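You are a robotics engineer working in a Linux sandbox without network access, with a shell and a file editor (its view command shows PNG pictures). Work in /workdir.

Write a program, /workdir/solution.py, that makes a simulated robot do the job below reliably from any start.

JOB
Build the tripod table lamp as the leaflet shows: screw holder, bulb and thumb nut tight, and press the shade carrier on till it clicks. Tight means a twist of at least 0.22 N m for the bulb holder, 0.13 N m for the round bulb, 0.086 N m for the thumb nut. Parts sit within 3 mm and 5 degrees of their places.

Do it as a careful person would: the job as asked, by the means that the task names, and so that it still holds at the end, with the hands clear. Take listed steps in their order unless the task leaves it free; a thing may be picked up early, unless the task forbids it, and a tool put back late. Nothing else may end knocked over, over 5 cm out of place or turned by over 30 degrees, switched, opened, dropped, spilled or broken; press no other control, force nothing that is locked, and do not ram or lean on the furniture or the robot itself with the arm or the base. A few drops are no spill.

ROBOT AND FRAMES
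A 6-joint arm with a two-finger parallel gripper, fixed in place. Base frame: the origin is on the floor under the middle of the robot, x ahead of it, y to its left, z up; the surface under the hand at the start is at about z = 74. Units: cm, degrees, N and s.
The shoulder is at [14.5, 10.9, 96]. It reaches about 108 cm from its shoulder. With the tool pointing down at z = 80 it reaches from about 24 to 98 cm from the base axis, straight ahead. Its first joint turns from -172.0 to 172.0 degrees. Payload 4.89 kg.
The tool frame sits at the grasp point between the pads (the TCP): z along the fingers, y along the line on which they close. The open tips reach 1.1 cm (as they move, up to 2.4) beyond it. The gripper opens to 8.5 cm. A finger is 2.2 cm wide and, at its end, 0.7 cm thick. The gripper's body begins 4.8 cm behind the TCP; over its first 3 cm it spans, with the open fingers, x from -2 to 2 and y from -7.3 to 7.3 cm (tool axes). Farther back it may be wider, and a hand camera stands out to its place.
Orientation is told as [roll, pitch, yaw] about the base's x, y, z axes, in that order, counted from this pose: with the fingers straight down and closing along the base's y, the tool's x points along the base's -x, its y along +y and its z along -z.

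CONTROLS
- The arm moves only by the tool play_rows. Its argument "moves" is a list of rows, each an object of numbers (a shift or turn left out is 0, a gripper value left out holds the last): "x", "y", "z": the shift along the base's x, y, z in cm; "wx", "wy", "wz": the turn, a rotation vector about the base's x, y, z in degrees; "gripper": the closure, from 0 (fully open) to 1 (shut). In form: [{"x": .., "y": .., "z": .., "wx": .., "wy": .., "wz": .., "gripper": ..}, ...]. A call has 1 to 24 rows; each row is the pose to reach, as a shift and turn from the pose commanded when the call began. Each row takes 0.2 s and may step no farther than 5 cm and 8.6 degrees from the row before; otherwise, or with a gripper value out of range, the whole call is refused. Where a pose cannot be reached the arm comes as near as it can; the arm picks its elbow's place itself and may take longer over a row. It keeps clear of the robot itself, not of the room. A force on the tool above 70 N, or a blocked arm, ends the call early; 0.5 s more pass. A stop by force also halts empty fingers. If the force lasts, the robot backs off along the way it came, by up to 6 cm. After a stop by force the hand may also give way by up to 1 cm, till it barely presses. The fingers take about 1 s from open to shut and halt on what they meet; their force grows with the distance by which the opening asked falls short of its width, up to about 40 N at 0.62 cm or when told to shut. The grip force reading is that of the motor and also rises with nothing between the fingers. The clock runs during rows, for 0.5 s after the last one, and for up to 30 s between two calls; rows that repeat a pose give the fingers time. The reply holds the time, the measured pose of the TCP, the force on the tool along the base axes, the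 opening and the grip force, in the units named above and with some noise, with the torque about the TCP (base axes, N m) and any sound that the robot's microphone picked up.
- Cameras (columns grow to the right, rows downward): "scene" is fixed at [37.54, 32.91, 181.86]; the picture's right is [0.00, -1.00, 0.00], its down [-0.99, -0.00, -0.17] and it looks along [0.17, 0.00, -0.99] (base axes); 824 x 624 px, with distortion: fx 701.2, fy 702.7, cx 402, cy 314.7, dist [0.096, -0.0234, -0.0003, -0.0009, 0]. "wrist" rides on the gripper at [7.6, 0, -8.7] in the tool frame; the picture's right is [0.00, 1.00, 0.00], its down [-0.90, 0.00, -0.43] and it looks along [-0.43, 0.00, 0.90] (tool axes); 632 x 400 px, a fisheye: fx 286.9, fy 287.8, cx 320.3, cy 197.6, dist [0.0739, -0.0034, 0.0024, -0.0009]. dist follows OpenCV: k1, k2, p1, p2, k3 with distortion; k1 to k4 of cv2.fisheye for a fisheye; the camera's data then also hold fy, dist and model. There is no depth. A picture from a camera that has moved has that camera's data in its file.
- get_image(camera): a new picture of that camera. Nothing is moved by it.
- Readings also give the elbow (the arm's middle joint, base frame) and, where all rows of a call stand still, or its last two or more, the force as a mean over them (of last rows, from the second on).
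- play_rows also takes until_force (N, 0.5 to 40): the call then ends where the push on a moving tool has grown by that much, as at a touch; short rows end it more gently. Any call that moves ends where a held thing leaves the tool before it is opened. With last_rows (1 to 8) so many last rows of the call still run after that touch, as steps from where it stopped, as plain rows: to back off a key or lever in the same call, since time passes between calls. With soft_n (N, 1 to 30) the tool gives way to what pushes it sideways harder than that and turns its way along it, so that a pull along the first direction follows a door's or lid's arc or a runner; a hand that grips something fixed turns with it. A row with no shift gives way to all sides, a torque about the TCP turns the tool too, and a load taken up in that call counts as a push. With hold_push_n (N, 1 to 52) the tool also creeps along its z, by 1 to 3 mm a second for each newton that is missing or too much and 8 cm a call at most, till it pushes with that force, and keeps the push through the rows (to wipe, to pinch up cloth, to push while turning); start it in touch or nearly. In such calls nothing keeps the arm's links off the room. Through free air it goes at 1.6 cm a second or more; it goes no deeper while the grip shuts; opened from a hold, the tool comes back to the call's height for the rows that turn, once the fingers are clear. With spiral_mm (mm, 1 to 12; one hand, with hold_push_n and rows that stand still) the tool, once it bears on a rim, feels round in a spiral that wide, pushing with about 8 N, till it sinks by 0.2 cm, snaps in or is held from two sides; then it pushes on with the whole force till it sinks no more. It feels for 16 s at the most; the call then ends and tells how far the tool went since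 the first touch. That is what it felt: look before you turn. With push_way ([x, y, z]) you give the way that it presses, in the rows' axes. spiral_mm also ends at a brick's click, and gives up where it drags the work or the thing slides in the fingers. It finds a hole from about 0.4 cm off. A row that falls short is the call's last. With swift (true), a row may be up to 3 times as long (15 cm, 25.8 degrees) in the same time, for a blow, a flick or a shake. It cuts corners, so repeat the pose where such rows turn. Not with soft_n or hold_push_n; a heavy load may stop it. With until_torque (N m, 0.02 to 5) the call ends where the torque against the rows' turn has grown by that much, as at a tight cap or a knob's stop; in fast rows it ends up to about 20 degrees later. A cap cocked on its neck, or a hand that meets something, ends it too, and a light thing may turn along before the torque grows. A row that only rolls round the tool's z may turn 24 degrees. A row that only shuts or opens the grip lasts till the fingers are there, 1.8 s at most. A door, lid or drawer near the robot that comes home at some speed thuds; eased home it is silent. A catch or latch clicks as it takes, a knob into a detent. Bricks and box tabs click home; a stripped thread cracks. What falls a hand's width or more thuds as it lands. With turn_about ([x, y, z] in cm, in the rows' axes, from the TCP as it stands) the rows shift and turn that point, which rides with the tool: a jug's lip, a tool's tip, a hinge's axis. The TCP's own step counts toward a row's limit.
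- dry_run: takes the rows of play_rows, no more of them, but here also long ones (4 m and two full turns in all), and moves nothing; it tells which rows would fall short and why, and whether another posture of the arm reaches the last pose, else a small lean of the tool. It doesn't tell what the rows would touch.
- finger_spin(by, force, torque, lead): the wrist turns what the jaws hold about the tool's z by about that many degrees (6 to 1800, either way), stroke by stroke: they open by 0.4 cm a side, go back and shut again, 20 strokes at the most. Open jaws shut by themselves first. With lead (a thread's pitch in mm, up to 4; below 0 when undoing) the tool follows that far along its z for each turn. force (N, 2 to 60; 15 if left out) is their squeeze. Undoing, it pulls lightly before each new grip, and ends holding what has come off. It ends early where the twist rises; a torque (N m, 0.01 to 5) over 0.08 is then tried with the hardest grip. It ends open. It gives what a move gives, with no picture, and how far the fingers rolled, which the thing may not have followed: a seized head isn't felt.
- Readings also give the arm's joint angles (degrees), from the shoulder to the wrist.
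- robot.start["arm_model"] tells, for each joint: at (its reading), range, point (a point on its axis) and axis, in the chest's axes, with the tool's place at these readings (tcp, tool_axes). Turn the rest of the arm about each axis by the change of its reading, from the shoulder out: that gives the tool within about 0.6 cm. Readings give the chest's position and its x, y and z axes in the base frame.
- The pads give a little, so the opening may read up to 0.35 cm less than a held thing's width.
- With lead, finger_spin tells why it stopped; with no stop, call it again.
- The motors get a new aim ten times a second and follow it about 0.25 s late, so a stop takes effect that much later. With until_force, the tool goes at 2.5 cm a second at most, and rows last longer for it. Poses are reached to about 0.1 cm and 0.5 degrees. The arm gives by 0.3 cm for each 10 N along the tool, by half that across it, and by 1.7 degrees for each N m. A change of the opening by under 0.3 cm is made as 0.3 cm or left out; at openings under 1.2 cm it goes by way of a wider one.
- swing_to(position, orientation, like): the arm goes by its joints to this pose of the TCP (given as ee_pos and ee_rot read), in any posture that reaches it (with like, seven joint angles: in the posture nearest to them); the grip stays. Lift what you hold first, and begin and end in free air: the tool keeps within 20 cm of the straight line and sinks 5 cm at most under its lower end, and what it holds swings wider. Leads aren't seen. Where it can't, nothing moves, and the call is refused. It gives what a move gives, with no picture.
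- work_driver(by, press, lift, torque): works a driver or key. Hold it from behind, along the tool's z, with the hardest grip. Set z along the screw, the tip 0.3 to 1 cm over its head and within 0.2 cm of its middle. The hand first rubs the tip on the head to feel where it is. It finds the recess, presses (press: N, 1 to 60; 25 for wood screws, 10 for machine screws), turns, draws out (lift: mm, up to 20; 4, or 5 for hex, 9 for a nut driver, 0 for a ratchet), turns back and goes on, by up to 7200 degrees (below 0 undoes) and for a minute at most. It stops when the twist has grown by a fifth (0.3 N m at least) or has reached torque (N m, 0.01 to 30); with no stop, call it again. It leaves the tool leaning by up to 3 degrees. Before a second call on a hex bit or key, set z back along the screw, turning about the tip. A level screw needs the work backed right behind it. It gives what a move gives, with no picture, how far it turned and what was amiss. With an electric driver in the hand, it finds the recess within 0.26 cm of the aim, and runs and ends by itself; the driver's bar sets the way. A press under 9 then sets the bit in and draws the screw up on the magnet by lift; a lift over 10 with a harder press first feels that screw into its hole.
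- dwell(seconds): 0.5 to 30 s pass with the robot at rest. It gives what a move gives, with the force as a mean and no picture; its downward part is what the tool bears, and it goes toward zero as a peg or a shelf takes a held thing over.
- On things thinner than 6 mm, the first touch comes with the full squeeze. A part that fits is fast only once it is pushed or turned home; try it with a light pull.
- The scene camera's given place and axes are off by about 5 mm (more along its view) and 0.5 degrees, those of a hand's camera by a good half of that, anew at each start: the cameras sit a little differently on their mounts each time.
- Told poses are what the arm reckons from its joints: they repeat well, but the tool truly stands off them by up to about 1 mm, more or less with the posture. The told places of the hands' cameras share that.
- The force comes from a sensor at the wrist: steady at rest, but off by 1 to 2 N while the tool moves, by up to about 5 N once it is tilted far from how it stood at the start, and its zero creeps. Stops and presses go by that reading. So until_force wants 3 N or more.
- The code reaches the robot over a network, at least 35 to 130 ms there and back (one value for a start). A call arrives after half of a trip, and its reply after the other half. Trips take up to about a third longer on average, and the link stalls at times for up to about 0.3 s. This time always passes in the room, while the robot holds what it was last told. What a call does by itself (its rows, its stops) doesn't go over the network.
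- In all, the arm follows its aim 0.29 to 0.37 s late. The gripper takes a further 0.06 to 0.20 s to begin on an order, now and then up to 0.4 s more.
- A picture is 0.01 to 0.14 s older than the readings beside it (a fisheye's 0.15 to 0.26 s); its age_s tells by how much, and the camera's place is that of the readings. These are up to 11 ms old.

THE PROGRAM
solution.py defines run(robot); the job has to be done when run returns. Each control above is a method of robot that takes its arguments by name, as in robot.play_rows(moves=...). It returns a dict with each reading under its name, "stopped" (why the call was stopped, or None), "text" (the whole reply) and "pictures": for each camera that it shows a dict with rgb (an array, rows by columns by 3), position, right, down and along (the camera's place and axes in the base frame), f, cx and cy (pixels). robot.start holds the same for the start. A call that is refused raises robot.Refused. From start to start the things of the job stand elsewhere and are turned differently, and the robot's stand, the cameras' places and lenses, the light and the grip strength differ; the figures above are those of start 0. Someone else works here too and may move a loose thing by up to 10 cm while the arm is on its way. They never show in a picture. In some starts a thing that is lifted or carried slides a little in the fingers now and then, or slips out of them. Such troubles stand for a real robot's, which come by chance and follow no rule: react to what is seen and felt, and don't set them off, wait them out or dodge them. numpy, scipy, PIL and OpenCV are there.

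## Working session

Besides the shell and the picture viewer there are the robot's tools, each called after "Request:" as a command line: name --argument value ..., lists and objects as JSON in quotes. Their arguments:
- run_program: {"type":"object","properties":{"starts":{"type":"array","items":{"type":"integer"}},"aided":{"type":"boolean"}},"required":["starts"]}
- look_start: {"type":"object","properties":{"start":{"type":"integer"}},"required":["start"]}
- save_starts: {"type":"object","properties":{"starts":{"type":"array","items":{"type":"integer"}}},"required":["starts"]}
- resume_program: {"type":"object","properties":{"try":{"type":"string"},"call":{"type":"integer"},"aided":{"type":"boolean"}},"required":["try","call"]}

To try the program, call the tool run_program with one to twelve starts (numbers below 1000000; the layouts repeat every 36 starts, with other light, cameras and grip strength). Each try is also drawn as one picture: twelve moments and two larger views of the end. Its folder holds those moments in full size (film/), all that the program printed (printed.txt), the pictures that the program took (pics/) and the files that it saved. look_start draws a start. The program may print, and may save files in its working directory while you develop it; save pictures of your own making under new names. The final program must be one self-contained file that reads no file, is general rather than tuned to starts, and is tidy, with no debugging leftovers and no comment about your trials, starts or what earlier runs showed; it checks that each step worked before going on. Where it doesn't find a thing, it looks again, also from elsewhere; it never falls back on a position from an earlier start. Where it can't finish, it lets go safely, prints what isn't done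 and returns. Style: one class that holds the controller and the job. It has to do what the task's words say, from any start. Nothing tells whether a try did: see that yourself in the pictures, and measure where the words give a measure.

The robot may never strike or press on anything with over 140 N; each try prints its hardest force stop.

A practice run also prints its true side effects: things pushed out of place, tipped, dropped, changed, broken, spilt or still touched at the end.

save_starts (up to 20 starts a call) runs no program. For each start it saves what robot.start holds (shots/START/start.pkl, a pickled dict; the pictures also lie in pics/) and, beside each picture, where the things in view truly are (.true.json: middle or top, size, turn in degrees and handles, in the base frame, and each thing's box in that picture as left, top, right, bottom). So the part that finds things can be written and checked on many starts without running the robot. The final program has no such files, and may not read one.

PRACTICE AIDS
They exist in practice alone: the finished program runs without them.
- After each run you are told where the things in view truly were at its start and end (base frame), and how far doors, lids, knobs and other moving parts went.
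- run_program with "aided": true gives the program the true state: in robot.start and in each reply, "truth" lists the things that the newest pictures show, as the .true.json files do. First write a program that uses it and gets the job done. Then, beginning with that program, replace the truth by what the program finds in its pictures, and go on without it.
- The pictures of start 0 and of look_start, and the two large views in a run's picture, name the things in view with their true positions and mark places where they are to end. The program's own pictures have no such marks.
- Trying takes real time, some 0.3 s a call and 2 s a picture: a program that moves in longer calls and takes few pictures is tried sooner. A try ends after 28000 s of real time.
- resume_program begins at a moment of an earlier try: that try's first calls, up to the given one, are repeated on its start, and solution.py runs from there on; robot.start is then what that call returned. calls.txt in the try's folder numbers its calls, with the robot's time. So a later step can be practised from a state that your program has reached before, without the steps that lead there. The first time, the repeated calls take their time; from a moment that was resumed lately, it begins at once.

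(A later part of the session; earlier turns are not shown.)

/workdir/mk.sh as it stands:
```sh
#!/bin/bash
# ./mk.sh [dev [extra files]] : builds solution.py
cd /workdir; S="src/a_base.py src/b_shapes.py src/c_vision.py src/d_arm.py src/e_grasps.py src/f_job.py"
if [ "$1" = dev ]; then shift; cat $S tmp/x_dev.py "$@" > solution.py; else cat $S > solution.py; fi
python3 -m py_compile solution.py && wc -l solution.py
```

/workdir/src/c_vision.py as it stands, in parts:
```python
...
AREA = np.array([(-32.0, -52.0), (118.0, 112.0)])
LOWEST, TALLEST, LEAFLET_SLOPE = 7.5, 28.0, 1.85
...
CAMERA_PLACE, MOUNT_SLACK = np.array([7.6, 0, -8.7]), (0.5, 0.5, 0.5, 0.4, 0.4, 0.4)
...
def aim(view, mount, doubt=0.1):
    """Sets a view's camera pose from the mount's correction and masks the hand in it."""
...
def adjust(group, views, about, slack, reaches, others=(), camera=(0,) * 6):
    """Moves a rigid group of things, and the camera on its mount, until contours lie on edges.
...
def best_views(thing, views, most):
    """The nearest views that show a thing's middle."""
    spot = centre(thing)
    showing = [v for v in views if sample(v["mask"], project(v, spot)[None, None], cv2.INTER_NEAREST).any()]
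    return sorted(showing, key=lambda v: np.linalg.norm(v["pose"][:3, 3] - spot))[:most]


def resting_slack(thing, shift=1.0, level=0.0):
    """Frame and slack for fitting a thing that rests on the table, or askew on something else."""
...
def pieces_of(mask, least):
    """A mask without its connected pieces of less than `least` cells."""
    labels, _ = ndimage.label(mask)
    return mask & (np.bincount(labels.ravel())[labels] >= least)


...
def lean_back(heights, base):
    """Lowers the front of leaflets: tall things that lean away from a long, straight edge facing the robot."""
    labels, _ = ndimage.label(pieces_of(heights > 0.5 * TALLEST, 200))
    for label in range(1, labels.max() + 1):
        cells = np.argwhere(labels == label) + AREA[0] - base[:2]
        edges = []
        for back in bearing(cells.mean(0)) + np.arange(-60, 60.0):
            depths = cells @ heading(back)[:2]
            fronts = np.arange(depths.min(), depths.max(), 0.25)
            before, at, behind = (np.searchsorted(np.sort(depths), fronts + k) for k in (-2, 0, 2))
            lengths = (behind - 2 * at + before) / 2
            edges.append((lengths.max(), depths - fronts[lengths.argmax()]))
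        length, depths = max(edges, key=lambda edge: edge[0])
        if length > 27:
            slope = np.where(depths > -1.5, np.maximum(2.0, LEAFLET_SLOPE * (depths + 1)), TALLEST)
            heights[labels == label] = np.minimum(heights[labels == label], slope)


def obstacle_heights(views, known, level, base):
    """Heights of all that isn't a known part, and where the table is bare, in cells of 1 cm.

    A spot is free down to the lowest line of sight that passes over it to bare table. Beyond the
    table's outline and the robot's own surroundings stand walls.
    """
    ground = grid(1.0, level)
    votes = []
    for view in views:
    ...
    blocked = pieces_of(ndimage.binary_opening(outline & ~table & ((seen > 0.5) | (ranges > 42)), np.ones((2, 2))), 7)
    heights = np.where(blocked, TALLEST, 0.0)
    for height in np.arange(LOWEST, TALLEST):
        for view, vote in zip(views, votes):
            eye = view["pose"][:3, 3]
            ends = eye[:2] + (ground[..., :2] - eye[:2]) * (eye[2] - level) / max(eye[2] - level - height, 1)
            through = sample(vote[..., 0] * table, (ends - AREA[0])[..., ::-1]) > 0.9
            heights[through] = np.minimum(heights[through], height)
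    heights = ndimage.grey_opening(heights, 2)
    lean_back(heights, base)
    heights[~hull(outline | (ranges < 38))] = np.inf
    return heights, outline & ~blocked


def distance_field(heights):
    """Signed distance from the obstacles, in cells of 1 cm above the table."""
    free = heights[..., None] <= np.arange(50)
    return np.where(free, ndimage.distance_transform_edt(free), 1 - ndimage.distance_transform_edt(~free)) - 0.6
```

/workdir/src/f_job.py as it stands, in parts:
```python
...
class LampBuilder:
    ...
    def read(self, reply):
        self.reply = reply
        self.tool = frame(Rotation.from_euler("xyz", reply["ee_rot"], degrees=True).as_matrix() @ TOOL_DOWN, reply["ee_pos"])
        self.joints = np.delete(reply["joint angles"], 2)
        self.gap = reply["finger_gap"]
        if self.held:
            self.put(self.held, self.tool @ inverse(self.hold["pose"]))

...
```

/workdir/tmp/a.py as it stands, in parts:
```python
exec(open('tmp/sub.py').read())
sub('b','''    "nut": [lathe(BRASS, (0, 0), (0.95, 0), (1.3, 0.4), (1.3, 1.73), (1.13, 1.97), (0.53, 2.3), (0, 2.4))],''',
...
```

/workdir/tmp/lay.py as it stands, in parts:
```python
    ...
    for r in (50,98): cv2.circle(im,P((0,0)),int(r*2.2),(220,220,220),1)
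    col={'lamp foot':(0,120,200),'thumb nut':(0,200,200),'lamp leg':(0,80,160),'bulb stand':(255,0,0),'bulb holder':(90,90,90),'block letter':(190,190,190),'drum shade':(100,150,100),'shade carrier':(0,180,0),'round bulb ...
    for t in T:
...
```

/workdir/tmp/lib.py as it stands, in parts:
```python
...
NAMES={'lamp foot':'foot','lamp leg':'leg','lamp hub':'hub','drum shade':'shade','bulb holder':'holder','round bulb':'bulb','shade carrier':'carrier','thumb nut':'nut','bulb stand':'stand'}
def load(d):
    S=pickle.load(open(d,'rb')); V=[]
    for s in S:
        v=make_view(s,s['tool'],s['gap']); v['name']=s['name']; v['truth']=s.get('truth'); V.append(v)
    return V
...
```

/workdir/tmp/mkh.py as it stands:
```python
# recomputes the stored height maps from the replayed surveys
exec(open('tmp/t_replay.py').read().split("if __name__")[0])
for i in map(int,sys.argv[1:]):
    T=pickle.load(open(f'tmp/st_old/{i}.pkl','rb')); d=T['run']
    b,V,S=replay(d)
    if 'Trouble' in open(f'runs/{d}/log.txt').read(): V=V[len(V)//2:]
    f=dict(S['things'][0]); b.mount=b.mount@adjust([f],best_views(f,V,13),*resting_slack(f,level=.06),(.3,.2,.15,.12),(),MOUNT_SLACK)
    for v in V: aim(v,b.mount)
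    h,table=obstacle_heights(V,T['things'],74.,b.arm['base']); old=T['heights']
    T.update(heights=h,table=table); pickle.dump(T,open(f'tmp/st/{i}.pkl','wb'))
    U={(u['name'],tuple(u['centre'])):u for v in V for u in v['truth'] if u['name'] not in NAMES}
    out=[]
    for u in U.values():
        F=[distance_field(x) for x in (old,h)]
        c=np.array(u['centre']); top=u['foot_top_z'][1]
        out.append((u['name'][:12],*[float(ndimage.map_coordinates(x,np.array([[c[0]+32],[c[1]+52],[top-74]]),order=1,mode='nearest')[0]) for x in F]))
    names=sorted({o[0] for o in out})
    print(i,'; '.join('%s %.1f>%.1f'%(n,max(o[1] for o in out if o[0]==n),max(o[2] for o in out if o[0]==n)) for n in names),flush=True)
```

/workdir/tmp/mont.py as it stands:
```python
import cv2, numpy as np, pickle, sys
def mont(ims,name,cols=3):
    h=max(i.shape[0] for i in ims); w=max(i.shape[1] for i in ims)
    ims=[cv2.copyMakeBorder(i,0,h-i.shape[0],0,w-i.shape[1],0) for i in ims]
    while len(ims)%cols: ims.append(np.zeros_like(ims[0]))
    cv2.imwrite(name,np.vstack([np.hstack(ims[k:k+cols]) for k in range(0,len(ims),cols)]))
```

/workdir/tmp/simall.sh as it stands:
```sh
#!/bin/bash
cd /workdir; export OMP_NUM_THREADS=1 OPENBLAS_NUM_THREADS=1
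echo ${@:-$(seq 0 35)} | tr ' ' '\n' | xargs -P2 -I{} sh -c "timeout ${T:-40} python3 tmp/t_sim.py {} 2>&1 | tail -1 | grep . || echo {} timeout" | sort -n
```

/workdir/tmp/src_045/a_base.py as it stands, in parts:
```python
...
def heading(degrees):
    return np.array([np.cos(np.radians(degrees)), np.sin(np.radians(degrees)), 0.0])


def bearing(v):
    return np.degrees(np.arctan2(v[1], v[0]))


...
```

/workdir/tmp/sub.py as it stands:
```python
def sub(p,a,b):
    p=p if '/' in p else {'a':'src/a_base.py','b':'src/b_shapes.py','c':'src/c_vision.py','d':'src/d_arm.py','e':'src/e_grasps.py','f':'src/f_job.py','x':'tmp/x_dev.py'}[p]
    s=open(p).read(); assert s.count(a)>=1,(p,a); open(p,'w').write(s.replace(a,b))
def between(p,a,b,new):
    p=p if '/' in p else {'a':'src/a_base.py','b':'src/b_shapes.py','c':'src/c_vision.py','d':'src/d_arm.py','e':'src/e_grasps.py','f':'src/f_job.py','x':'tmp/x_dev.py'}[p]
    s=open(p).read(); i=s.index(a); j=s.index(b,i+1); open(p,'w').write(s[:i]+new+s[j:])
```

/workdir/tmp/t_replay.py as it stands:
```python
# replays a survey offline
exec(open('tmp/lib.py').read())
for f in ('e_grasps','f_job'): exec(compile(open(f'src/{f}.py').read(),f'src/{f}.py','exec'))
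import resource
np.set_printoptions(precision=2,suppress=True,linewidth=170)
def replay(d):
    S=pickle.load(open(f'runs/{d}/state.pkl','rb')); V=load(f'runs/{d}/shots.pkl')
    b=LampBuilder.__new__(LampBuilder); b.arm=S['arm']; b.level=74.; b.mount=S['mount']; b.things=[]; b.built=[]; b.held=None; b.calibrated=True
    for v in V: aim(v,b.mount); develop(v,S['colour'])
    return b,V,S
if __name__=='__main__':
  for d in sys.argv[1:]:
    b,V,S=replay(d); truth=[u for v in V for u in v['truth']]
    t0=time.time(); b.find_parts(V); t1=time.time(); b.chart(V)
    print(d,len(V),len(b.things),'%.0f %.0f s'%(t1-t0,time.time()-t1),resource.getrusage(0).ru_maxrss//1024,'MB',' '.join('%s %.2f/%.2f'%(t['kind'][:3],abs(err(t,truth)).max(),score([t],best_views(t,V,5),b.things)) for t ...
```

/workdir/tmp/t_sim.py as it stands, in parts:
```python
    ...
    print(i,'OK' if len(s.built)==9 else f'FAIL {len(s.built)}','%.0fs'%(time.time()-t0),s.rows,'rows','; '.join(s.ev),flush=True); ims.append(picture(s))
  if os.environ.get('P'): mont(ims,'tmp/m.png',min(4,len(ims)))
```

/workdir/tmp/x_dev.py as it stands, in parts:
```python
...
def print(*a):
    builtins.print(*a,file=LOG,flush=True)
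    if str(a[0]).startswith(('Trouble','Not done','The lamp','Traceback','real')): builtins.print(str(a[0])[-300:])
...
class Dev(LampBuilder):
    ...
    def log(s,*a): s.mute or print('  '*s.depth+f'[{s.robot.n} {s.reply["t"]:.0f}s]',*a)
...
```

```bash
cd /workdir && cat > tmp/mkraw.py <<'E'
# stores the height maps before lean_back, for both step sizes
exec(open('tmp/t_replay.py').read().split("if __name__")[0])
src=open('src/c_vision.py').read()
fn=src[src.index('def obstacle_heights'):src.index('def distance_field')].replace('heights = ndimage.grey_opening(heights, 2)','RAW.append(heights.copy())')
exec(fn)
for i in map(int,sys.argv[1:]):
    T=pickle.load(open(f'tmp/st_old/{i}.pkl','rb')); d=T['run']; RAW=[]
    b,V,S=replay(d)
    if 'Trouble' in open(f'runs/{d}/log.txt').read(): V=V[len(V)//2:]
    f=dict(S['things'][0]); b.mount=b.mount@adjust([f],best_views(f,V,13),*resting_slack(f,level=.06),(.3,.2,.15,.12),(),MOUNT_SLACK)
    for v in V: aim(v,b.mount)
    h,table=obstacle_heights(V,T['things'],74.,b.arm['base'])
    U=list({(u['name'],tuple(u['centre'])):u for v in V for u in v['truth'] if u['name'] not in NAMES}.values())
    pickle.dump((RAW[0],np.isinf(h),b.arm['base'],U),open(f'tmp/st/raw{i}.pkl','wb'))
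E
export OMP_NUM_THREADS=1; (python3 tmp/mkraw.py $(seq 0 17) &  python3 tmp/mkraw.py $(seq 18 35); wait)
cat > tmp/t1.py <<'E'
exec(open('tmp/lib.py').read())
def lens(heights,base):
    labels, _ = ndimage.label(pieces_of(heights > 0.5 * TALLEST, 200)); out=[]
    for label in range(1, labels.max() + 1):
        cells = np.argwhere(labels == label) + AREA[0] - base[:2]
        edges = []
        for back in bearing(cells.mean(0)) + np.arange(-60, 60.0):
            depths = cells @ heading(back)[:2]
            fronts = np.arange(depths.min(), depths.max(), 0.25)
            before, at, behind = (np.searchsorted(np.sort(depths), fronts + k) for k in (-2, 0, 2))
            lengths = (behind - 2 * at + before) / 2
            edges.append((lengths.max(), back))
        out.append('%.0f@%.0f(%d)'%(*max(edges),len(cells)))
    return ' '.join(out)
for i in range(36):
    h,wall,base,U=pickle.load(open(f'tmp/st/raw{i}.pkl','rb'))
    old=np.where((h>0)&(h<28),7.5+2*np.ceil((h-7.5)/2),h)
    print(i,lens(old,base),'|',lens(ndimage.grey_opening(h,2),base))
E
python3 tmp/t1.py
```

```text
0 21@-1(399) 17@-3(486) 32@1(1062) | 21@-0(387) 17@-3(486) 32@1(1061)
1 31@46(823) 34@45(637) 14@5(296) | 31@46(823) 34@45(637) 14@5(294)
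2 22@-1(462) 25@-1(570) 32@-0(913) | 22@-1(462) 25@-1(570) 32@-0(913)
3 42@45(1184) 26@45(1209) | 42@45(1184) 27@-32(1204)
4 14@-78(298) 11@-7(242) 26@2(1003) | 14@-79(293) 11@-7(242) 26@2(1003)
5 40@46(923) 32@45(445) 24@46(411) | 40@46(921) 25@46(404) 24@46(411)
6 32@45(940) 36@45(827) 16@47(243) | 32@45(940) 36@45(827) 16@47(242)
7 25@2(990) 32@2(1000) | 24@2(989) 32@2(998)
8 27@45(884) 38@45(752) 15@-26(369) | 26@45(872) 37@45(751) 13@-27(359)
9 32@45(827) 34@45(1482) | 32@45(826) 36@46(1478)
10 35@45(957) 36@45(1502) | 35@45(956) 36@46(1495)
11 30@43(887) 30@45(1304) | 30@43(887) 29@45(1296)
12 28@46(913) 37@45(1011) | 26@46(902) 37@45(1011)
13 36@46(916) 38@45(831) 16@49(234) | 34@46(911) 38@45(831) 16@48(233)
14 36@46(910) 36@45(698) 13@-42(266) | 36@45(909) 36@45(693) 14@-42(264)
15 27@-86(1108) 30@6(1003) | 28@-86(1104) 30@6(1003)
16 32@47(858) 36@47(906) 16@48(215) | 29@47(841) 36@47(905) 16@48(208)
17 30@47(820) 42@45(1455) | 30@47(819) 28@44(1416)
18 33@49(1010) 40@45(732) 16@45(340) | 32@49(1009) 40@45(731) 15@45(337)
19 12@-10(270) 21@-88(296) 28@2(1118) | 12@-84(267) 21@-88(295) 28@2(1117)
20 36@43(1190) 36@46(646) 19@46(230) | 36@43(1189) 36@46(646) 19@46(228)
21 14@-12(278) 18@-87(286) 35@-0(1034) | 12@-12(275) 18@-87(286) 35@-1(1032)
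22 38@45(818) 39@45(760) 14@-38(237) | 38@45(817) 39@45(760) 14@-38(236)
23 30@47(1022) 30@45(911) | 30@47(1022) 30@45(905)
24 40@46(942) 28@45(1100) | 39@46(941) 29@45(1093)
25 38@45(857) 38@47(755) 14@45(226) | 38@45(857) 38@47(755) 14@45(224)
26 17@-12(336) 17@-87(369) 28@1(899) | 16@-12(333) 17@-87(369) 28@1(899)
27 29@48(911) 36@46(768) 16@-44(260) | 28@47(896) 36@46(767) 16@-44(257)
28 34@46(900) 31@46(506) 29@45(538) | 34@46(898) 20@41(420) 29@45(538)
29 30@45(866) 37@46(824) 14@46(239) | 30@45(862) 37@46(824) 14@46(230)
30 42@45(1145) 37@46(1433) | 42@45(1145) 36@46(1419)
31 32@45(895) 44@45(1516) | 32@45(894) 44@45(1515)
32 20@-1(390) 18@-0(475) 28@-1(953) | 18@-1(386) 18@-0(475) 28@-1(953)
33 36@45(831) 29@46(817) | 36@45(830) 30@46(812)
34 34@52(1455) 44@42(323) 38@45(734) | 34@51(1450) 38@45(734) 20@46(238)
35 33@45(898) 38@44(1052) | 32@45(897) 38@44(1050)
```

```bash
cd /workdir && cat > tmp/t2.py <<'E'
exec(open('tmp/lib.py').read())
ims=[]
for i in map(int,sys.argv[1:]):
    h,wall,base,U=pickle.load(open(f'tmp/st/raw{i}.pkl','rb')); h=ndimage.grey_opening(h,2); k=3
    im=np.where(wall,40,np.where(h>14,90,np.where(h>0,180,245))).astype(np.uint8); im=cv2.cvtColor(cv2.resize(im[::-1,::-1].copy(),None,fx=k,fy=k,interpolation=cv2.INTER_NEAREST),cv2.COLOR_GRAY2BGR)
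    px=lambda p:(int((AREA[1][1]-.5-p[1])*k),int((AREA[1][0]-.5-p[0])*k))
    for u in U:
        if 'leaflet' in u['name']:
            print(i,u); cv2.circle(im,px(u['centre']),4,(0,0,255),-1)
    cv2.putText(im,str(i),(5,300),0,.8,(0,0,255),2); ims.append(im[:330])
mont(ims,'tmp/m.png',3)
E
python3 tmp/t2.py 4 8 12 19 26 32 15 7 3
```

```text
4 {'name': 'lamp leaflet', 'centre': [91.1, 8.8, 87.3], 'size': [42.0, 19.3, 26.5], 'yaw': -88.0, 'tilt': 0, 'foot_top_z': [74.0, 100.5]}
8 {'name': 'lamp leaflet', 'centre': [55.7, 78.5, 87.3], 'size': [42.0, 19.3, 26.5], 'yaw': -45.0, 'tilt': 0, 'foot_top_z': [74.0, 100.5]}
12 {'name': 'lamp leaflet', 'centre': [70.7, 78.0, 87.3], 'size': [42.0, 19.3, 26.5], 'yaw': -45.0, 'tilt': 0, 'foot_top_z': [74.0, 100.5]}
19 {'name': 'lamp leaflet', 'centre': [90.1, 13.1, 87.3], 'size': [42.0, 19.3, 26.5], 'yaw': -90.0, 'tilt': 0, 'foot_top_z': [74.0, 100.5]}
26 {'name': 'lamp leaflet', 'centre': [91.9, 17.5, 87.3], 'size': [42.0, 19.3, 26.5], 'yaw': -90.0, 'tilt': 0, 'foot_top_z': [74.0, 100.5]}
32 {'name': 'lamp leaflet', 'centre': [89.5, 18.4, 87.3], 'size': [42.0, 19.3, 26.5], 'yaw': -90.0, 'tilt': 0, 'foot_top_z': [74.0, 100.5]}
15 {'name': 'lamp leaflet', 'centre': [90.3, 19.1, 87.3], 'size': [42.0, 19.3, 26.5], 'yaw': -86.0, 'tilt': 0, 'foot_top_z': [74.0, 100.5]}
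7 {'name': 'lamp leaflet', 'centre': [101.3, 28.2, 87.3], 'size': [42.0, 19.3, 26.5], 'yaw': -89.0, 'tilt': 0, 'foot_top_z': [74.0, 100.5]}
3 {'name': 'lamp leaflet', 'centre': [66.7, 84.4, 87.3], 'size': [42.0, 19.3, 26.5], 'yaw': -45.0, 'tilt': 0, 'foot_top_z': [74.0, 100.5]}
```

View /workdir/tmp/m.png

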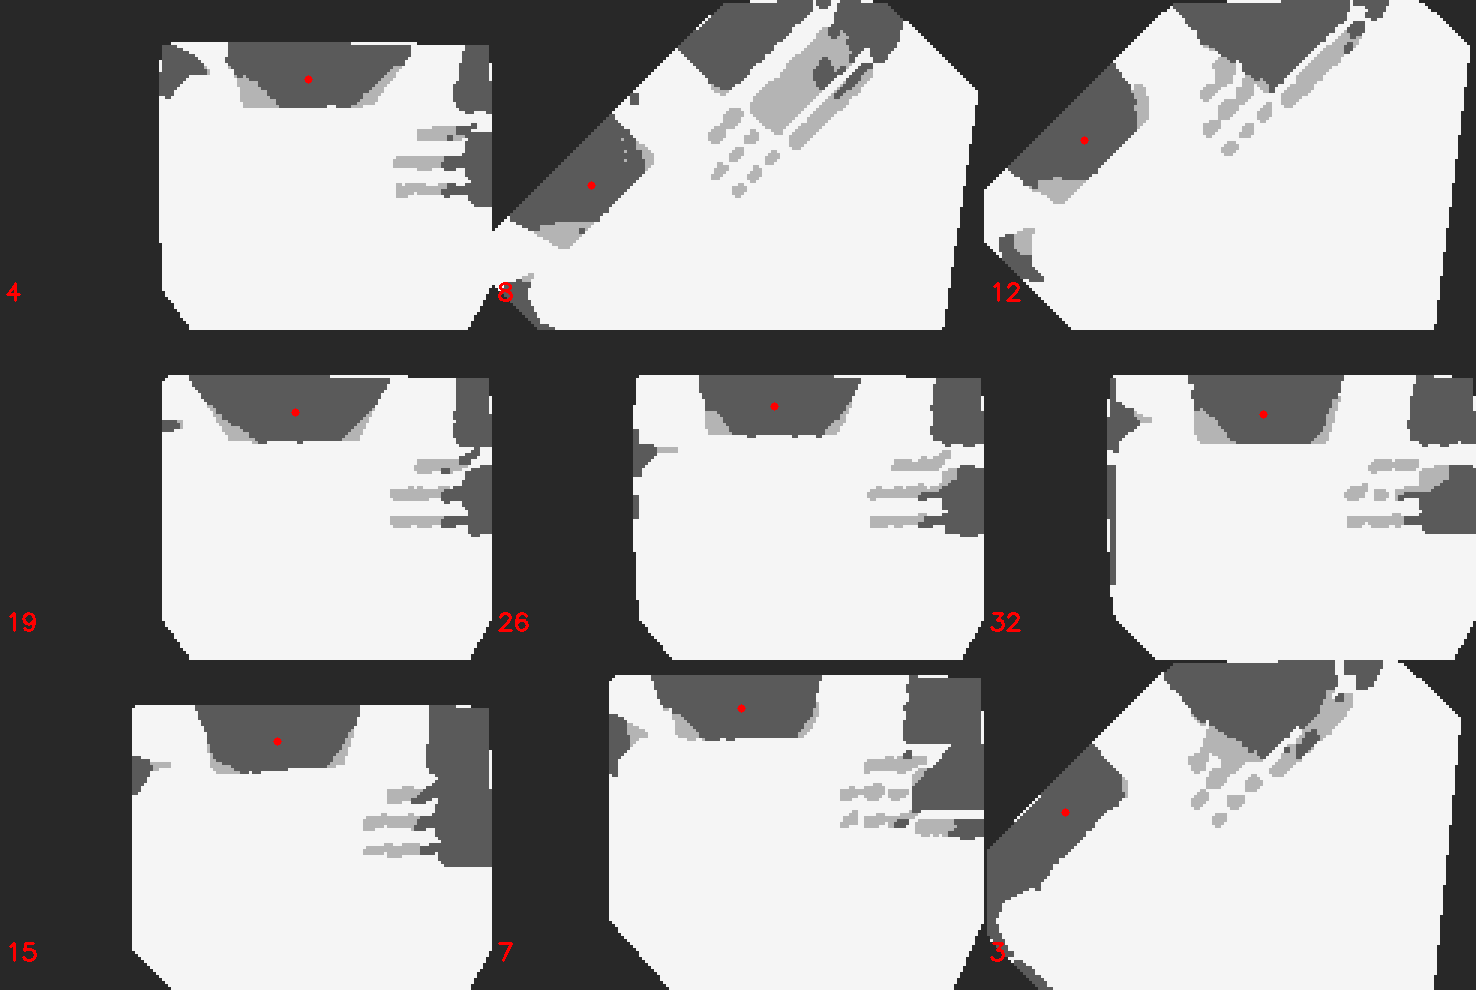

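```bash
cd /workdir && cat > tmp/t1.py <<'E'
exec(open('tmp/lib.py').read())
def lens(heights,base,it):
    labels, _ = ndimage.label(pieces_of(heights > 0.5 * TALLEST, 200)); out=[]
    for label in range(1, labels.max() + 1):
        piece=ndimage.binary_dilation(labels==label,iterations=it,mask=heights>0)
        cells = np.argwhere(piece) + AREA[0] - base[:2]
        edges = []
        for back in bearing(cells.mean(0)) + np.arange(-45, 45.0):
            depths = cells @ heading(back)[:2]
            fronts = np.arange(depths.min(), depths.max(), 0.25)
            before, at, behind = (np.searchsorted(np.sort(depths), fronts + k) for k in (-2, 0, 2))
            lengths = (behind - 2 * at + before) / 2
            edges.append((lengths.max(), back, fronts[lengths.argmax()]))
        L,back,f=max(edges); u=[u for u in U if 'lamp leaf' in u['name']][0]; c=np.array(u['centre'])[:2]
        lamp=piece[int(c[0]+32),int(c[1]+52)]
        out.append('%.0f@%.0f(%d)'%(L,back,len(cells))+(' LAMP[%.0f %.1f]'%(back-u['yaw']-90,(c-base[:2])@heading(back)[:2]-f) if lamp else ''))
    return '  '.join(out)
for i in range(36):
    h,wall,base,U=pickle.load(open(f'tmp/st/raw{i}.pkl','rb'))
    print(i,lens(ndimage.grey_opening(h,2),base,10))
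E
python3 tmp/t1.py
```

```text
0 28@-6(542)  17@-3(486)  44@-0(1169) LAMP[1 9.6]
1 44@45(909) LAMP[0 9.7]  35@45(644)  15@41(435)
2 28@-4(627)  25@-1(570)  42@-0(988) LAMP[-0 10.2]
3 44@45(1195) LAMP[-0 10.2]  24@45(1531)
4 18@-7(423)  11@-7(242)  43@1(1154) LAMP[-1 9.3]
5 44@46(948) LAMP[1 9.5]  30@45(730)  24@45(413)
6 41@46(1020) LAMP[-0 9.7]  37@45(831)  16@39(304)
7 21@-2(1035)  40@3(1075) LAMP[2 10.2]
8 44@45(1013) LAMP[0 9.8]  39@45(762)  13@-49(499)
9 38@45(876) LAMP[0 9.6]  42@45(1623)
10 40@45(999) LAMP[1 9.7]  30@45(1740)
11 42@43(925) LAMP[-1 9.5]  37@44(1536)
12 44@45(1052) LAMP[-0 10.1]  38@45(1124)
13 38@44(1028) LAMP[-1 10.3]  38@45(832)  17@40(336)
14 46@45(950) LAMP[0 9.3]  38@45(737)  16@34(393)
15 22@-7(1234)  40@5(1073) LAMP[1 9.8]
16 40@47(948) LAMP[-0 9.8]  37@45(917)  18@41(300)
17 40@45(908) LAMP[0 9.5]  34@43(1545)
18 40@49(1064) LAMP[-0 9.5]  40@45(746)  14@38(477)
19 17@4(343)  10@15(340)  40@1(1210) LAMP[1 9.6]
20 44@43(1230) LAMP[-0 9.8]  36@46(655)  18@38(350)
21 18@-9(369)  10@-11(341)  44@1(1093) LAMP[1 9.9]
22 39@45(821) LAMP[1 9.6]  39@45(762)  16@-45(265)
23 42@47(1104) LAMP[-1 9.7]  36@45(1201)
24 46@46(969) LAMP[1 9.5]  32@46(1371)
25 44@45(896) LAMP[-0 9.7]  38@47(759)  16@-44(251)
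26 21@-7(444)  14@-7(369)  40@1(981) LAMP[1 9.4]
27 40@46(989) LAMP[0 10.0]  36@46(774)  18@-44(282)
28 46@45(965) LAMP[0 9.7]  14@-47(606)  29@45(543)
29 42@45(935) LAMP[-0 9.7]  37@47(827)  16@39(291)
30 40@47(1175) LAMP[2 10.0]  42@45(1637)
31 41@45(955) LAMP[0 10.2]  32@46(1778)
32 24@-6(511)  18@-0(475)  44@-0(1095) LAMP[-0 9.6]
33 42@45(857) LAMP[-0 9.8]  26@45(988)
34 36@51(1484) LAMP[4 10.3]  39@45(747)  17@39(398)
35 41@45(953) LAMP[-1 9.9]  40@45(1182)
```

```bash
cd /workdir && python3 - <<'E'
exec(open('tmp/sub.py').read())
sub('c','''        cells = np.argwhere(labels == label) + AREA[0] - base[:2]
        edges = []
        for back in bearing(cells.mean(0)) + np.arange(-60, 60.0):''','''        footprint = ndimage.binary_dilation(labels == label, iterations=10, mask=heights > 0)
        cells, edges = np.argwhere(footprint) + AREA[0] - base[:2], []
        for back in bearing(cells.mean(0)) + np.arange(-45, 45.0):''')
sub('c','''        if length > 27:
            slope = np.where(depths > -1.5, np.maximum(2.0, LEAFLET_SLOPE * (depths + 1)), TALLEST)
            heights[labels == label] = np.minimum(heights[labels == label], slope)''','''        if length > 32:
            slope = np.where(depths > -1.5, np.maximum(2.0, LEAFLET_SLOPE * (depths + 1)), TALLEST)
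            heights[footprint] = np.minimum(heights[footprint], slope)''')
E
export OMP_NUM_THREADS=1; (python3 tmp/mkh.py $(seq 0 17) > tmp/a.txt 2>&1 &  python3 tmp/mkh.py $(seq 18 35) > tmp/b.txt 2>&1; wait); cat tmp/a.txt tmp/b.txt | sed 's/block letter/L/; s/lamp leaflet/F/; s/letter rail/R/; s/sign plinth/P/' | tr '\n' '|'; T=120 tmp/simall.sh
```

```text
0 L -0.6>-0.6; F 2.7>2.7|1 L -0.6>-0.6; F 2.9>2.9; R -2.3>-2.3; P -4.9>-4.9|2 L -0.9>-0.7; F 2.6>2.6|3 L -0.7>-0.6; F 2.6>2.6; R -2.4>-2.4|4 L -0.6>-0.6; F 3.2>3.2|5 L -0.4>-0.3; F 2.9>2.9; R -2.5>-2.5|6 L -0.5>-0.6; F 2.9>2.9; R -2.3>-2.3; P -5.0>-5.0|7 L -0.6>-0.6; F 2.4>2.5|8 L -0.7>-0.6; F 3.1>3.1; R -2.4>-2.4; P -4.9>-4.9|9 L -0.6>-0.6; F 2.9>3.1; R -2.4>-3.2|10 L -0.6>-0.6; F 2.7>3.0; R -2.4>-2.4|11 L -0.3>-0.3; F 3.0>3.0; R -2.4>-2.4|12 L -0.6>-0.6; F 2.5>2.5; R -2.4>-2.4|13 L -0.6>-0.6; F 2.6>2.3; R -2.1>-2.1; P -5.2>-4.9|14 L -0.6>-0.6; F 3.2>3.2; R -3.2>-3.2; P -5.2>-5.2|15 L -0.6>-0.6; F 2.7>2.7|16 L -0.2>-0.2; F 2.8>2.8; R -2.4>-2.4; P -4.9>-4.9|17 L -0.6>-0.6; F 3.0>3.0; R -2.7>-2.7; P -4.9>-4.7|18 L -0.7>-0.6; F 2.9>2.9; R -2.4>-2.7; P -5.0>-5.0|19 L -1.0>-0.9; F 2.7>2.7|20 L -0.7>-0.6; F 2.9>2.8; R -2.3>-2.3; P -5.8>-5.6|21 L -0.6>-0.6; F 2.7>2.7|22 L -0.8>-0.6; F 2.5>3.1; R -2.4>-2.4; P -4.9>-4.9|23 L -0.7>-0.6; F 2.7>2.7; R -3.1>-3.1|24 L -0.6>-0.5; F 3.1>3.1; R -2.7>-2.7|25 L -0.5>-0.4; F 3.0>3.0; R -2.4>-2.4; P -4.9>-4.9|26 L -0.6>-0.6; F 3.2>3.3|27 L -0.6>-0.6; F 2.6>2.6; R -2.4>-2.4; P -4.9>-4.9|28 L -0.5>-0.5; F 3.0>3.0; R -2.4>-2.4|29 L -0.6>-0.6; F 3.0>3.0; R -2.3>-2.3; P -5.2>-5.2|30 L -0.6>-0.6; F 2.6>2.6; R -2.4>-2.4|31 L -0.6>-0.6; F 2.6>2.6; R -2.4>-2.4|32 L -0.6>-0.6; F 2.8>2.8|33 L -0.7>-0.6; F 2.9>2.9; R -2.3>-2.3; P -4.7>-4.7|34 L -0.6>-0.6; F 3.1>2.3; R -2.4>-2.4; P -5.2>-5.5|35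 L -0.6>-0.6; F 2.5>2.8; R -2.3>-2.3; P -5.6>-4.7|0 OK 12s 1148 rows foot 2/-60; relay nut 5 t0; foot 9/0
1 OK 12s 1294 rows foot 0/-120; relay nut 16 t0; foot 28/0
2 OK 9s 1059 rows foot 0/-60; foot 0/-100
3 OK 21s 1191 rows foot 0/-100; foot 22/0; (14s)
4 OK 6s 1036 rows foot 0/-80
5 OK 12s 1215 rows foot 0/-120; foot 6/0
6 OK 17s 1135 rows foot 2/0; foot 9/0
7 OK 11s 1285 rows foot 0/-120; relay carrier 8 t101; foot 28/0^
8 OK 9s 1094 rows foot 0/-40; foot 0/-120
9 OK 11s 1242 rows foot 0/20; foot 0/-60; foot 28/0
10 OK 16s 1216 rows foot 0/-20; foot 0/100; foot 2/0
11 OK 13s 1322 rows foot 0/-60; foot 0/-20; foot 0/-120; relay bulb 13 t72; foot 8/0
12 OK 11s 1300 rows foot 2/-40; foot 0/-120; foot 2/0
13 OK 16s 1070 rows foot 9/0
14 OK 12s 1160 rows foot 4/20; foot 0/-120; foot 10/0
15 OK 10s 1218 rows foot 0/-20; foot 0/-20; relay holder 9 t0; foot 7/0
16 OK 11s 1111 rows foot 0/-40; foot 0/-120; foot 4/0
17 OK 19s 1156 rows foot 0/-60; foot 6/0; (13s)
18 OK 7s 1161 rows foot 2/20; foot 0/-60
19 OK 8s 1125 rows foot 0/-20; foot 0/-60
20 OK 12s 1125 rows foot 0/-40; foot 28/0^
21 OK 9s 989 rows foot 0/-140
22 OK 12s 1278 rows relay leg 14 t90; foot 0/-100; relay holder 20 t0; relay nut 22 t0; foot 29/0
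23 OK 15s 1272 rows foot 0/-120; relay bulb 18 t74; foot 16/0
24 OK 14s 1288 rows foot 0/40; foot 2/-120; relay bulb 26 t72; foot 23/0
25 OK 17s 1285 rows foot 0/60; foot 3/20; relay shade 29 t0; relay nut 15 t0; foot 12/0
26 OK 17s 1128 rows foot 0/20; foot 0/-60; relay holder 8 t0; foot 23/0
27 OK 11s 1147 rows foot 0/20; foot 0/-60; foot 26/0^
28 OK 7s 1084 rows foot 0/-40
29 OK 13s 1145 rows foot 0/-20; foot 0/-120; foot 5/0
30 OK 9s 1271 rows foot 0/-20; relay leg 0 t90; foot 0/60; relay nut 9 t0
31 OK 12s 1187 rows foot 0/-100; foot 14/0
32 OK 8s 1188 rows foot 0/20; foot 1/-60; relay bulb 0 t74
33 OK 15s 1393 rows foot 0/-40; foot 0/-120; relay carrier 26 t101; foot 41/0^
34 OK 9s 1021 rows foot 0/60; foot 4/-120
35 OK 10s 1025 rows foot 0/40; foot 4/0
```

```bash
cd /workdir
./mk.sh dev
```

```text
2215 solution.py
```

Request:
run_program --starts '[24,16,21,27,29,30,31,32]' --aided true

```text
start 24: the program ran to its end; ended at 1784 s after 825 calls; force stops 0; side effects: none; picture: runs/053_start24/film.png
truly, at the start (base frame, cm): lamp foot middle [49.1, 76.5, 82.1], turned -20.0 degrees; lamp leg middle [60.4, 65.8, 74.7], turned -32.0 degrees; lamp leg middle [68.6, 61.6, 74.7], turned -42.0 degrees; lamp leg middle [72.2, 54.3, 74.7], turned -42.0 degrees; lamp hub middle [37.8, 65.5, 75.0], turned 11.0 degrees; drum shade middle [30.0, 92.4, 79.3], turned -24.0 degrees; bulb holder middle [44.2, 48.7, 75.8], turned 78.0 degrees; round bulb middle [85.6, 65.6, 75.5], turned -31.0 degrees; shade carrier middle [22.1, 60.7, 75.8], turned 159.0 degrees; thumb nut middle [34.5, 55.2, 75.2], turned -31.0 degrees; block letter middle [67.5, 35.7, 77.4], turned -45.0 degrees; bulb stand middle [64.0, 43.5, 75.0], turned -45.0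 degrees; block letter middle [73.9, 42.1, 77.4], turned -45.0 degrees; block letter middle [73.2, 30.1, 77.4], turned -45.0 degrees; block letter middle [79.5, 36.4, 77.4], turned -45.0 degrees; block letter middle [78.8, 24.4, 77.4], turned -45.0 degrees
truly, at the end (base frame, cm): lamp foot middle [56.1, 55.9, 82.1], turned -102.0 degrees; lamp leg middle [52.8, 56.7, 81.6], turned -12.0 degrees; lamp leg middle [58.4, 58.4, 81.6], turned -131.0 degrees; lamp leg middle [57.0, 52.7, 81.6], turned 108.0 degrees; lamp hub middle [56.0, 55.9, 88.0], turned -6.0 degrees; drum shade middle [56.0, 55.9, 95.2], turned 139.0 degrees; round bulb middle [56.0, 55.9, 94.4], turned -142.0 degrees; shade carrier middle [56.1, 55.9, 95.4], turned 20.0 degrees; thumb nut middle [56.0, 55.9, 101.7], turned 134.0 degrees
The lamp is built.
real 1035 s cpu 84 s mem 288 MB

start 16: the program ran to its end; ended at 1984 s after 932 calls; force stops 0; side effects: none; picture: runs/053_start16/film.png
truly, at the start (base frame, cm): lamp foot middle [24.1, 73.8, 82.1], turned -44.0 degrees; lamp leg middle [30.3, 60.3, 74.7], turned -30.0 degrees; lamp leg middle [45.4, 60.5, 74.7], turned -43.0 degrees; lamp leg middle [54.1, 54.7, 74.7], turned -41.0 degrees; lamp hub middle [13.0, 62.0, 75.0], turned -88.0 degrees; drum shade middle [14.8, 99.6, 79.3], turned -118.0 degrees; bulb holder middle [31.4, 43.5, 75.8], turned 116.0 degrees; round bulb middle [35.6, 52.6, 75.5], turned 80.0 degrees; shade carrier middle [0.4, 83.5, 75.8], turned -149.0 degrees; thumb nut middle [2.1, 65.2, 75.2], turned -14.0 degrees
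truly, at the end (base frame, cm): lamp foot middle [28.1, 70.1, 82.1], turned 150.0 degrees; lamp leg middle [24.7, 70.1, 81.6], turned -180.0 degrees; lamp leg middle [29.7, 67.1, 81.6], turned -58.0 degrees; lamp hub middle [28.1, 70.2, 88.0], turned -112.0 degrees; drum shade middle [28.1, 70.1, 95.3], turned 152.0 degrees; bulb holder middle [28.1, 70.1, 90.8], turned 93.0 degrees; round bulb middle [28.1, 70.1, 94.4], turned 138.0 degrees; shade carrier middle [28.2, 70.1, 95.4], turned -147.0 degrees; thumb nut middle [28.2, 70.1, 101.8], turned 172.0 degrees; bulb stand middle [42.6, 43.5, 75.0], turned -45.0 degrees; block letter middle [46.3, 35.7, 77.4], turned -45.0 degrees
Trouble: the leg slipped out of the fingers.
Trouble: the carrier isn't where it was.
The lamp is built.
real 1123 s cpu 124 s mem 328 MB

start 21: the program ran to its end; ended at 1701 s after 750 calls; force stops 0; side effects: none; picture: runs/053_start21/film.png
truly, at the start (base frame, cm): lamp foot middle [65.3, 22.0, 82.1], turned 0.0 degrees; lamp leg middle [61.4, 7.6, 74.7], turned -97.0 degrees; lamp leg middle [70.0, -2.3, 74.7], turned -75.0 degrees; lamp leg middle [73.4, -14.0, 74.7], turned -85.0 degrees; lamp hub middle [49.4, 27.6, 75.0], turned -104.0 degrees; drum shade middle [68.3, 42.4, 79.3], turned 5.0 degrees; bulb holder middle [48.6, 2.7, 75.8], turned 74.0 degrees; round bulb middle [48.5, 14.8, 75.5], turned -139.0 degrees; shade carrier middle [49.6, 50.2, 75.8], turned 70.0 degrees; thumb nut middle [42.0, 34.2, 75.2], turned 176.0 degrees; block letter middle [53.0, -22.5, 77.4], turned -90.0 degrees; bulb stand middle [56.0, -14.5, 75.0], turned -90.0 degrees; block letter middle [62.0, -22.5, 77.4], turned -90.0 degrees; block letter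 middle [53.0, -30.5, 77.4], turned -90.0 degrees; block letter middle [62.0, -30.5, 77.4], turned -90.0 degrees; block letter middle [53.0, -38.5, 77.4], turned -90.0 degrees
truly, at the end (base frame, cm): lamp foot middle [65.3, 22.0, 82.1], turned -146.0 degrees; lamp leg middle [63.4, 24.8, 81.6], turned 124.0 degrees; lamp leg middle [63.7, 19.0, 81.6], turned -114.0 degrees; lamp hub middle [65.3, 22.0, 88.0], turned -128.0 degrees; drum shade middle [65.3, 22.0, 95.3], turned -145.0 degrees; bulb holder middle [65.3, 22.0, 90.8], turned 42.0 degrees; round bulb middle [65.3, 22.0, 94.4], turned 153.0 degrees; shade carrier middle [65.3, 22.0, 95.4], turned -24.0 degrees; thumb nut middle [65.3, 22.0, 101.7], turned 2.0 degrees
Trouble: the shade isn't where it was.
The lamp is built.
real 996 s cpu 88 s mem 293 MB

start 27: the program ran to its end; ended at 1706 s after 786 calls; force stops 0; side effects: none; picture: runs/053_start27/film.png
truly, at the start (base frame, cm): lamp foot middle [29.1, 72.1, 82.1], turned 82.0 degrees; lamp leg middle [48.3, 65.6, 74.7], turned -47.0 degrees; lamp leg middle [51.9, 58.4, 74.7], turned -42.0 degrees; lamp leg middle [60.1, 54.3, 74.7], turned -53.0 degrees; lamp hub middle [39.0, 56.9, 75.0], turned 58.0 degrees; drum shade middle [17.9, 96.5, 79.3], turned 169.0 degrees; bulb holder middle [36.8, 27.4, 75.8], turned -74.0 degrees; round bulb middle [27.7, 48.5, 75.5], turned -103.0 degrees; shade carrier middle [14.4, 56.6, 75.8], turned -40.0 degrees; thumb nut middle [8.0, 75.7, 75.2], turned -90.0 degrees; block letter middle [53.4, 35.7, 77.4], turned -45.0 degrees; block letter middle [59.0, 30.1, 77.4], turned -45.0 degrees; bulb stand middle [49.9, 43.5, 75.0], turned -45.0 degrees; block letter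 middle [59.8, 42.1, 77.4], turned -45.0 degrees; block letter middle [64.7, 24.4, 77.4], turned -45.0 degrees; block letter middle [65.4, 36.4, 77.4], turned -45.0 degrees
truly, at the end (base frame, cm): lamp foot middle [30.1, 45.9, 82.1], turned 41.0 degrees; lamp leg middle [26.8, 45.3, 81.6], turned 11.0 degrees; lamp leg middle [31.3, 49.0, 81.6], turned 72.0 degrees; lamp leg middle [32.3, 43.3, 81.6], turned 131.0 degrees; lamp hub middle [30.0, 45.8, 88.0], turned 81.0 degrees; drum shade middle [30.0, 45.8, 95.8], turned 42.0 degrees; bulb holder middle [30.1, 45.9, 90.8], turned -89.0 degrees; round bulb middle [30.1, 45.9, 94.4], turned -157.0 degrees; shade carrier middle [30.1, 45.8, 95.9], turned -137.0 degrees; thumb nut middle [30.1, 45.8, 102.3], turned 87.0 degrees; bulb stand middle [49.7, 43.5, 75.0], turned -45.0 degrees; block letter middle [53.4, 35.7, 77.4], turned -45.0 degrees
Trouble: the leg isn't where it was.
The lamp is built.
real 997 s cpu 81 s mem 298 MB

start 29: the program ran to its end; ended at 1664 s after 768 calls; force stops 0; side effects: none; picture: runs/053_start29/film.png
truly, at the start (base frame, cm): lamp foot middle [30.5, 69.2, 82.1], turned -62.0 degrees; lamp leg middle [45.9, 63.4, 74.7], turned -41.0 degrees; lamp leg middle [50.2, 57.3, 74.7], turned -45.0 degrees; lamp leg middle [54.9, 49.6, 74.7], turned -31.0 degrees; lamp hub middle [18.5, 53.2, 75.0], turned 17.0 degrees; drum shade middle [15.4, 86.7, 79.3], turned 52.0 degrees; bulb holder middle [29.3, 49.5, 75.8], turned -40.0 degrees; round bulb middle [37.5, 31.4, 75.5], turned -114.0 degrees; shade carrier middle [1.3, 59.8, 75.8], turned 27.0 degrees; thumb nut middle [9.7, 72.5, 75.2], turned 41.0 degrees; bulb stand middle [46.3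, 40.0, 75.0], turned -45.0 degrees; block letter middle [49.9, 32.2, 77.4], turned -45.0 degrees; block letter middle [56.2, 38.5, 77.4], turned -45.0 degrees; block letter middle [55.5, 26.5, 77.4], turned -45.0 degrees; block letter middle [61.9, 32.9, 77.4], turned -45.0 degrees
truly, at the end (base frame, cm): lamp foot middle [36.0, 69.9, 82.1], turned -85.0 degrees; lamp leg middle [37.9, 67.1, 81.6], turned 125.0 degrees; lamp leg middle [32.7, 69.7, 81.6], turned -175.0 degrees; lamp leg middle [37.5, 72.9, 81.6], turned 66.0 degrees; lamp hub middle [36.0, 69.9, 88.0], turned 15.0 degrees; drum shade middle [36.0, 69.9, 95.3], turned -84.0 degrees; bulb holder middle [36.0, 69.9, 90.8], turned -80.0 degrees; round bulb middle [36.0, 69.9, 94.4], turned 138.0 degrees; shade carrier middle [36.0, 69.9, 95.4], turned 36.0 degrees; thumb nut middle [35.9, 70.0, 101.8], turned -134.0 degrees; bulb stand middle [46.0, 40.0, 75.0], turned -45.0 degrees; block letter middle [49.9, 32.2, 77.4], turned -45.0 degrees
Trouble: the foot isn't where it was seen.
The lamp is built.
real 910 s cpu 76 s mem 294 MB

start 30: the program ran to its end; ended at 1626 s after 742 calls; force stops 0; side effects: none; picture: runs/053_start30/film.png
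truly, at the start (base frame, cm): lamp foot middle [40.0, 51.5, 82.1], turned 16.0 degrees; lamp leg middle [55.5, 66.1, 74.7], turned -45.0 degrees; lamp leg middle [62.2, 62.5, 74.7], turned -45.0 degrees; lamp leg middle [71.3, 57.3, 74.7], turned -48.0 degrees; lamp hub middle [52.5, 74.5, 75.0], turned -34.0 degrees; drum shade middle [31.8, 87.8, 79.3], turned 37.0 degrees; bulb holder middle [42.6, 72.4, 75.8], turned 114.0 degrees; round bulb middle [61.1, 47.6, 75.5], turned -134.0 degrees; shade carrier middle [18.8, 68.1, 75.8], turned 78.0 degrees; thumb nut middle [2.2, 85.1, 75.2], turned 115.0 degrees; bulb stand middle [56.9, 43.5, 75.0], turned -45.0 degrees; block letter middle [60.5, 35.7, 77.4], turned -45.0 degrees; block letter middle [66.8, 42.1, 77.4], turned -45.0 degrees; block letter middle [66.1, 30.1, 77.4], turned -45.0 degrees; block letter middle [72.5, 36.4, 77.4], turned -45.0 degrees; block letter middle [71.8, 24.4, 77.4], turned -45.0 degrees
truly, at the end (base frame, cm): lamp foot middle [40.0, 51.7, 82.1], turned 51.0 degrees; lamp leg middle [36.8, 50.6, 81.6], turned -159.0 degrees; lamp leg middle [40.5, 55.1, 81.6], turned -99.0 degrees; lamp leg middle [42.6, 49.6, 81.6], turned 142.0 degrees; lamp hub middle [39.9, 51.8, 88.0], turned -64.0 degrees; drum shade middle [40.0, 51.6, 95.3], turned -71.0 degrees; bulb holder middle [40.0, 51.7, 90.8], turned 45.0 degrees; round bulb middle [40.0, 51.7, 94.4], turned -130.0 degrees; shade carrier middle [40.0, 51.7, 95.4], turned 49.0 degrees; thumb nut middle [40.0, 51.6, 101.8], turned -83.0 degrees; bulb stand middle [56.8, 43.5, 75.0], turned -45.0 degrees; block letter middle [60.5, 35.7, 77.4], turned -45.0 degrees
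The lamp is built.
real 929 s cpu 70 s mem 292 MB

start 31: the program ran to its end; ended at 1809 s after 836 calls; force stops 0; side effects: none; picture: runs/053_start31/film.png
truly, at the start (base frame, cm): lamp foot middle [34.4, 65.7, 82.1], turned 131.0 degrees; lamp leg middle [57.1, 60.7, 74.7], turned -44.0 degrees; lamp leg middle [60.8, 53.7, 74.7], turned -45.0 degrees; lamp leg middle [71.5, 48.9, 74.7], turned -37.0 degrees; lamp hub middle [41.9, 53.0, 75.0], turned -112.0 degrees; drum shade middle [29.6, 93.1, 79.3], turned -44.0 degrees; bulb holder middle [32.8, 30.0, 75.8], turned -170.0 degrees; round bulb middle [28.3, 48.6, 75.5], turned 6.0 degrees; shade carrier middle [15.5, 69.5, 75.8], turned -76.0 degrees; thumb nut middle [43.3, 74.5, 75.2], turned -112.0 degrees
truly, at the end (base frame, cm): lamp foot middle [26.2, 54.2, 82.1], turned 39.0 degrees; lamp leg middle [28.2, 51.5, 81.6], turned 130.0 degrees; lamp leg middle [27.4, 57.3, 81.6], turned 69.0 degrees; lamp leg middle [22.8, 53.7, 81.6], turned 9.0 degrees; lamp hub middle [26.1, 54.3, 88.0], turned -90.0 degrees; drum shade middle [26.1, 54.2, 95.3], turned 161.0 degrees; bulb holder middle [26.2, 54.2, 90.8], turned 179.0 degrees; round bulb middle [26.2, 54.2, 94.4], turned 43.0 degrees; shade carrier middle [26.2, 54.2, 95.4], turned 161.0 degrees; thumb nut middle [26.2, 54.2, 101.8], turned 79.0 degrees
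Trouble: the leg isn't where it was.
The lamp is built.
real 1048 s cpu 97 s mem 292 MB

start 32: the program ran to its end; ended at 1618 s after 751 calls; force stops 0; side effects: none; picture: runs/053_start32/film.png
truly, at the start (base frame, cm): lamp foot middle [67.0, 32.6, 82.1], turned -94.0 degrees; lamp leg middle [66.3, 19.2, 74.7], turned -98.0 degrees; lamp leg middle [70.7, 7.2, 74.7], turned -92.0 degrees; lamp leg middle [70.7, -2.0, 74.7], turned -100.0 degrees; lamp hub middle [53.3, 23.1, 75.0], turned 18.0 degrees; drum shade middle [75.3, 55.6, 79.3], turned -93.0 degrees; bulb holder middle [58.8, 3.4, 75.8], turned -168.0 degrees; round bulb middle [40.2, 13.0, 75.5], turned 11.0 degrees; shade carrier middle [35.8, 51.5, 75.8], turned -62.0 degrees; thumb nut middle [46.9, 39.4, 75.2], turned -53.0 degrees; bulb stand middle [56.0, -4.5, 75.0], turned -90.0 degrees
truly, at the end (base frame, cm): lamp foot middle [66.0, 32.1, 82.1], turned -125.0 degrees; lamp leg middle [65.6, 28.7, 81.6], turned -95.0 degrees; lamp leg middle [63.2, 34.1, 81.6], turned -35.0 degrees; lamp hub middle [65.9, 32.1, 88.0], turned 16.0 degrees; drum shade middle [65.9, 32.1, 95.2], turned 115.0 degrees; bulb holder middle [66.0, 32.1, 90.8], turned 141.0 degrees; round bulb middle [66.0, 32.1, 94.4], turned 105.0 degrees; shade carrier middle [66.0, 32.1, 95.4], turned -4.0 degrees; thumb nut middle [65.9, 32.1, 101.7], turned 128.0 degrees
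The lamp is built.
real 946 s cpu 64 s mem 267 MB
```

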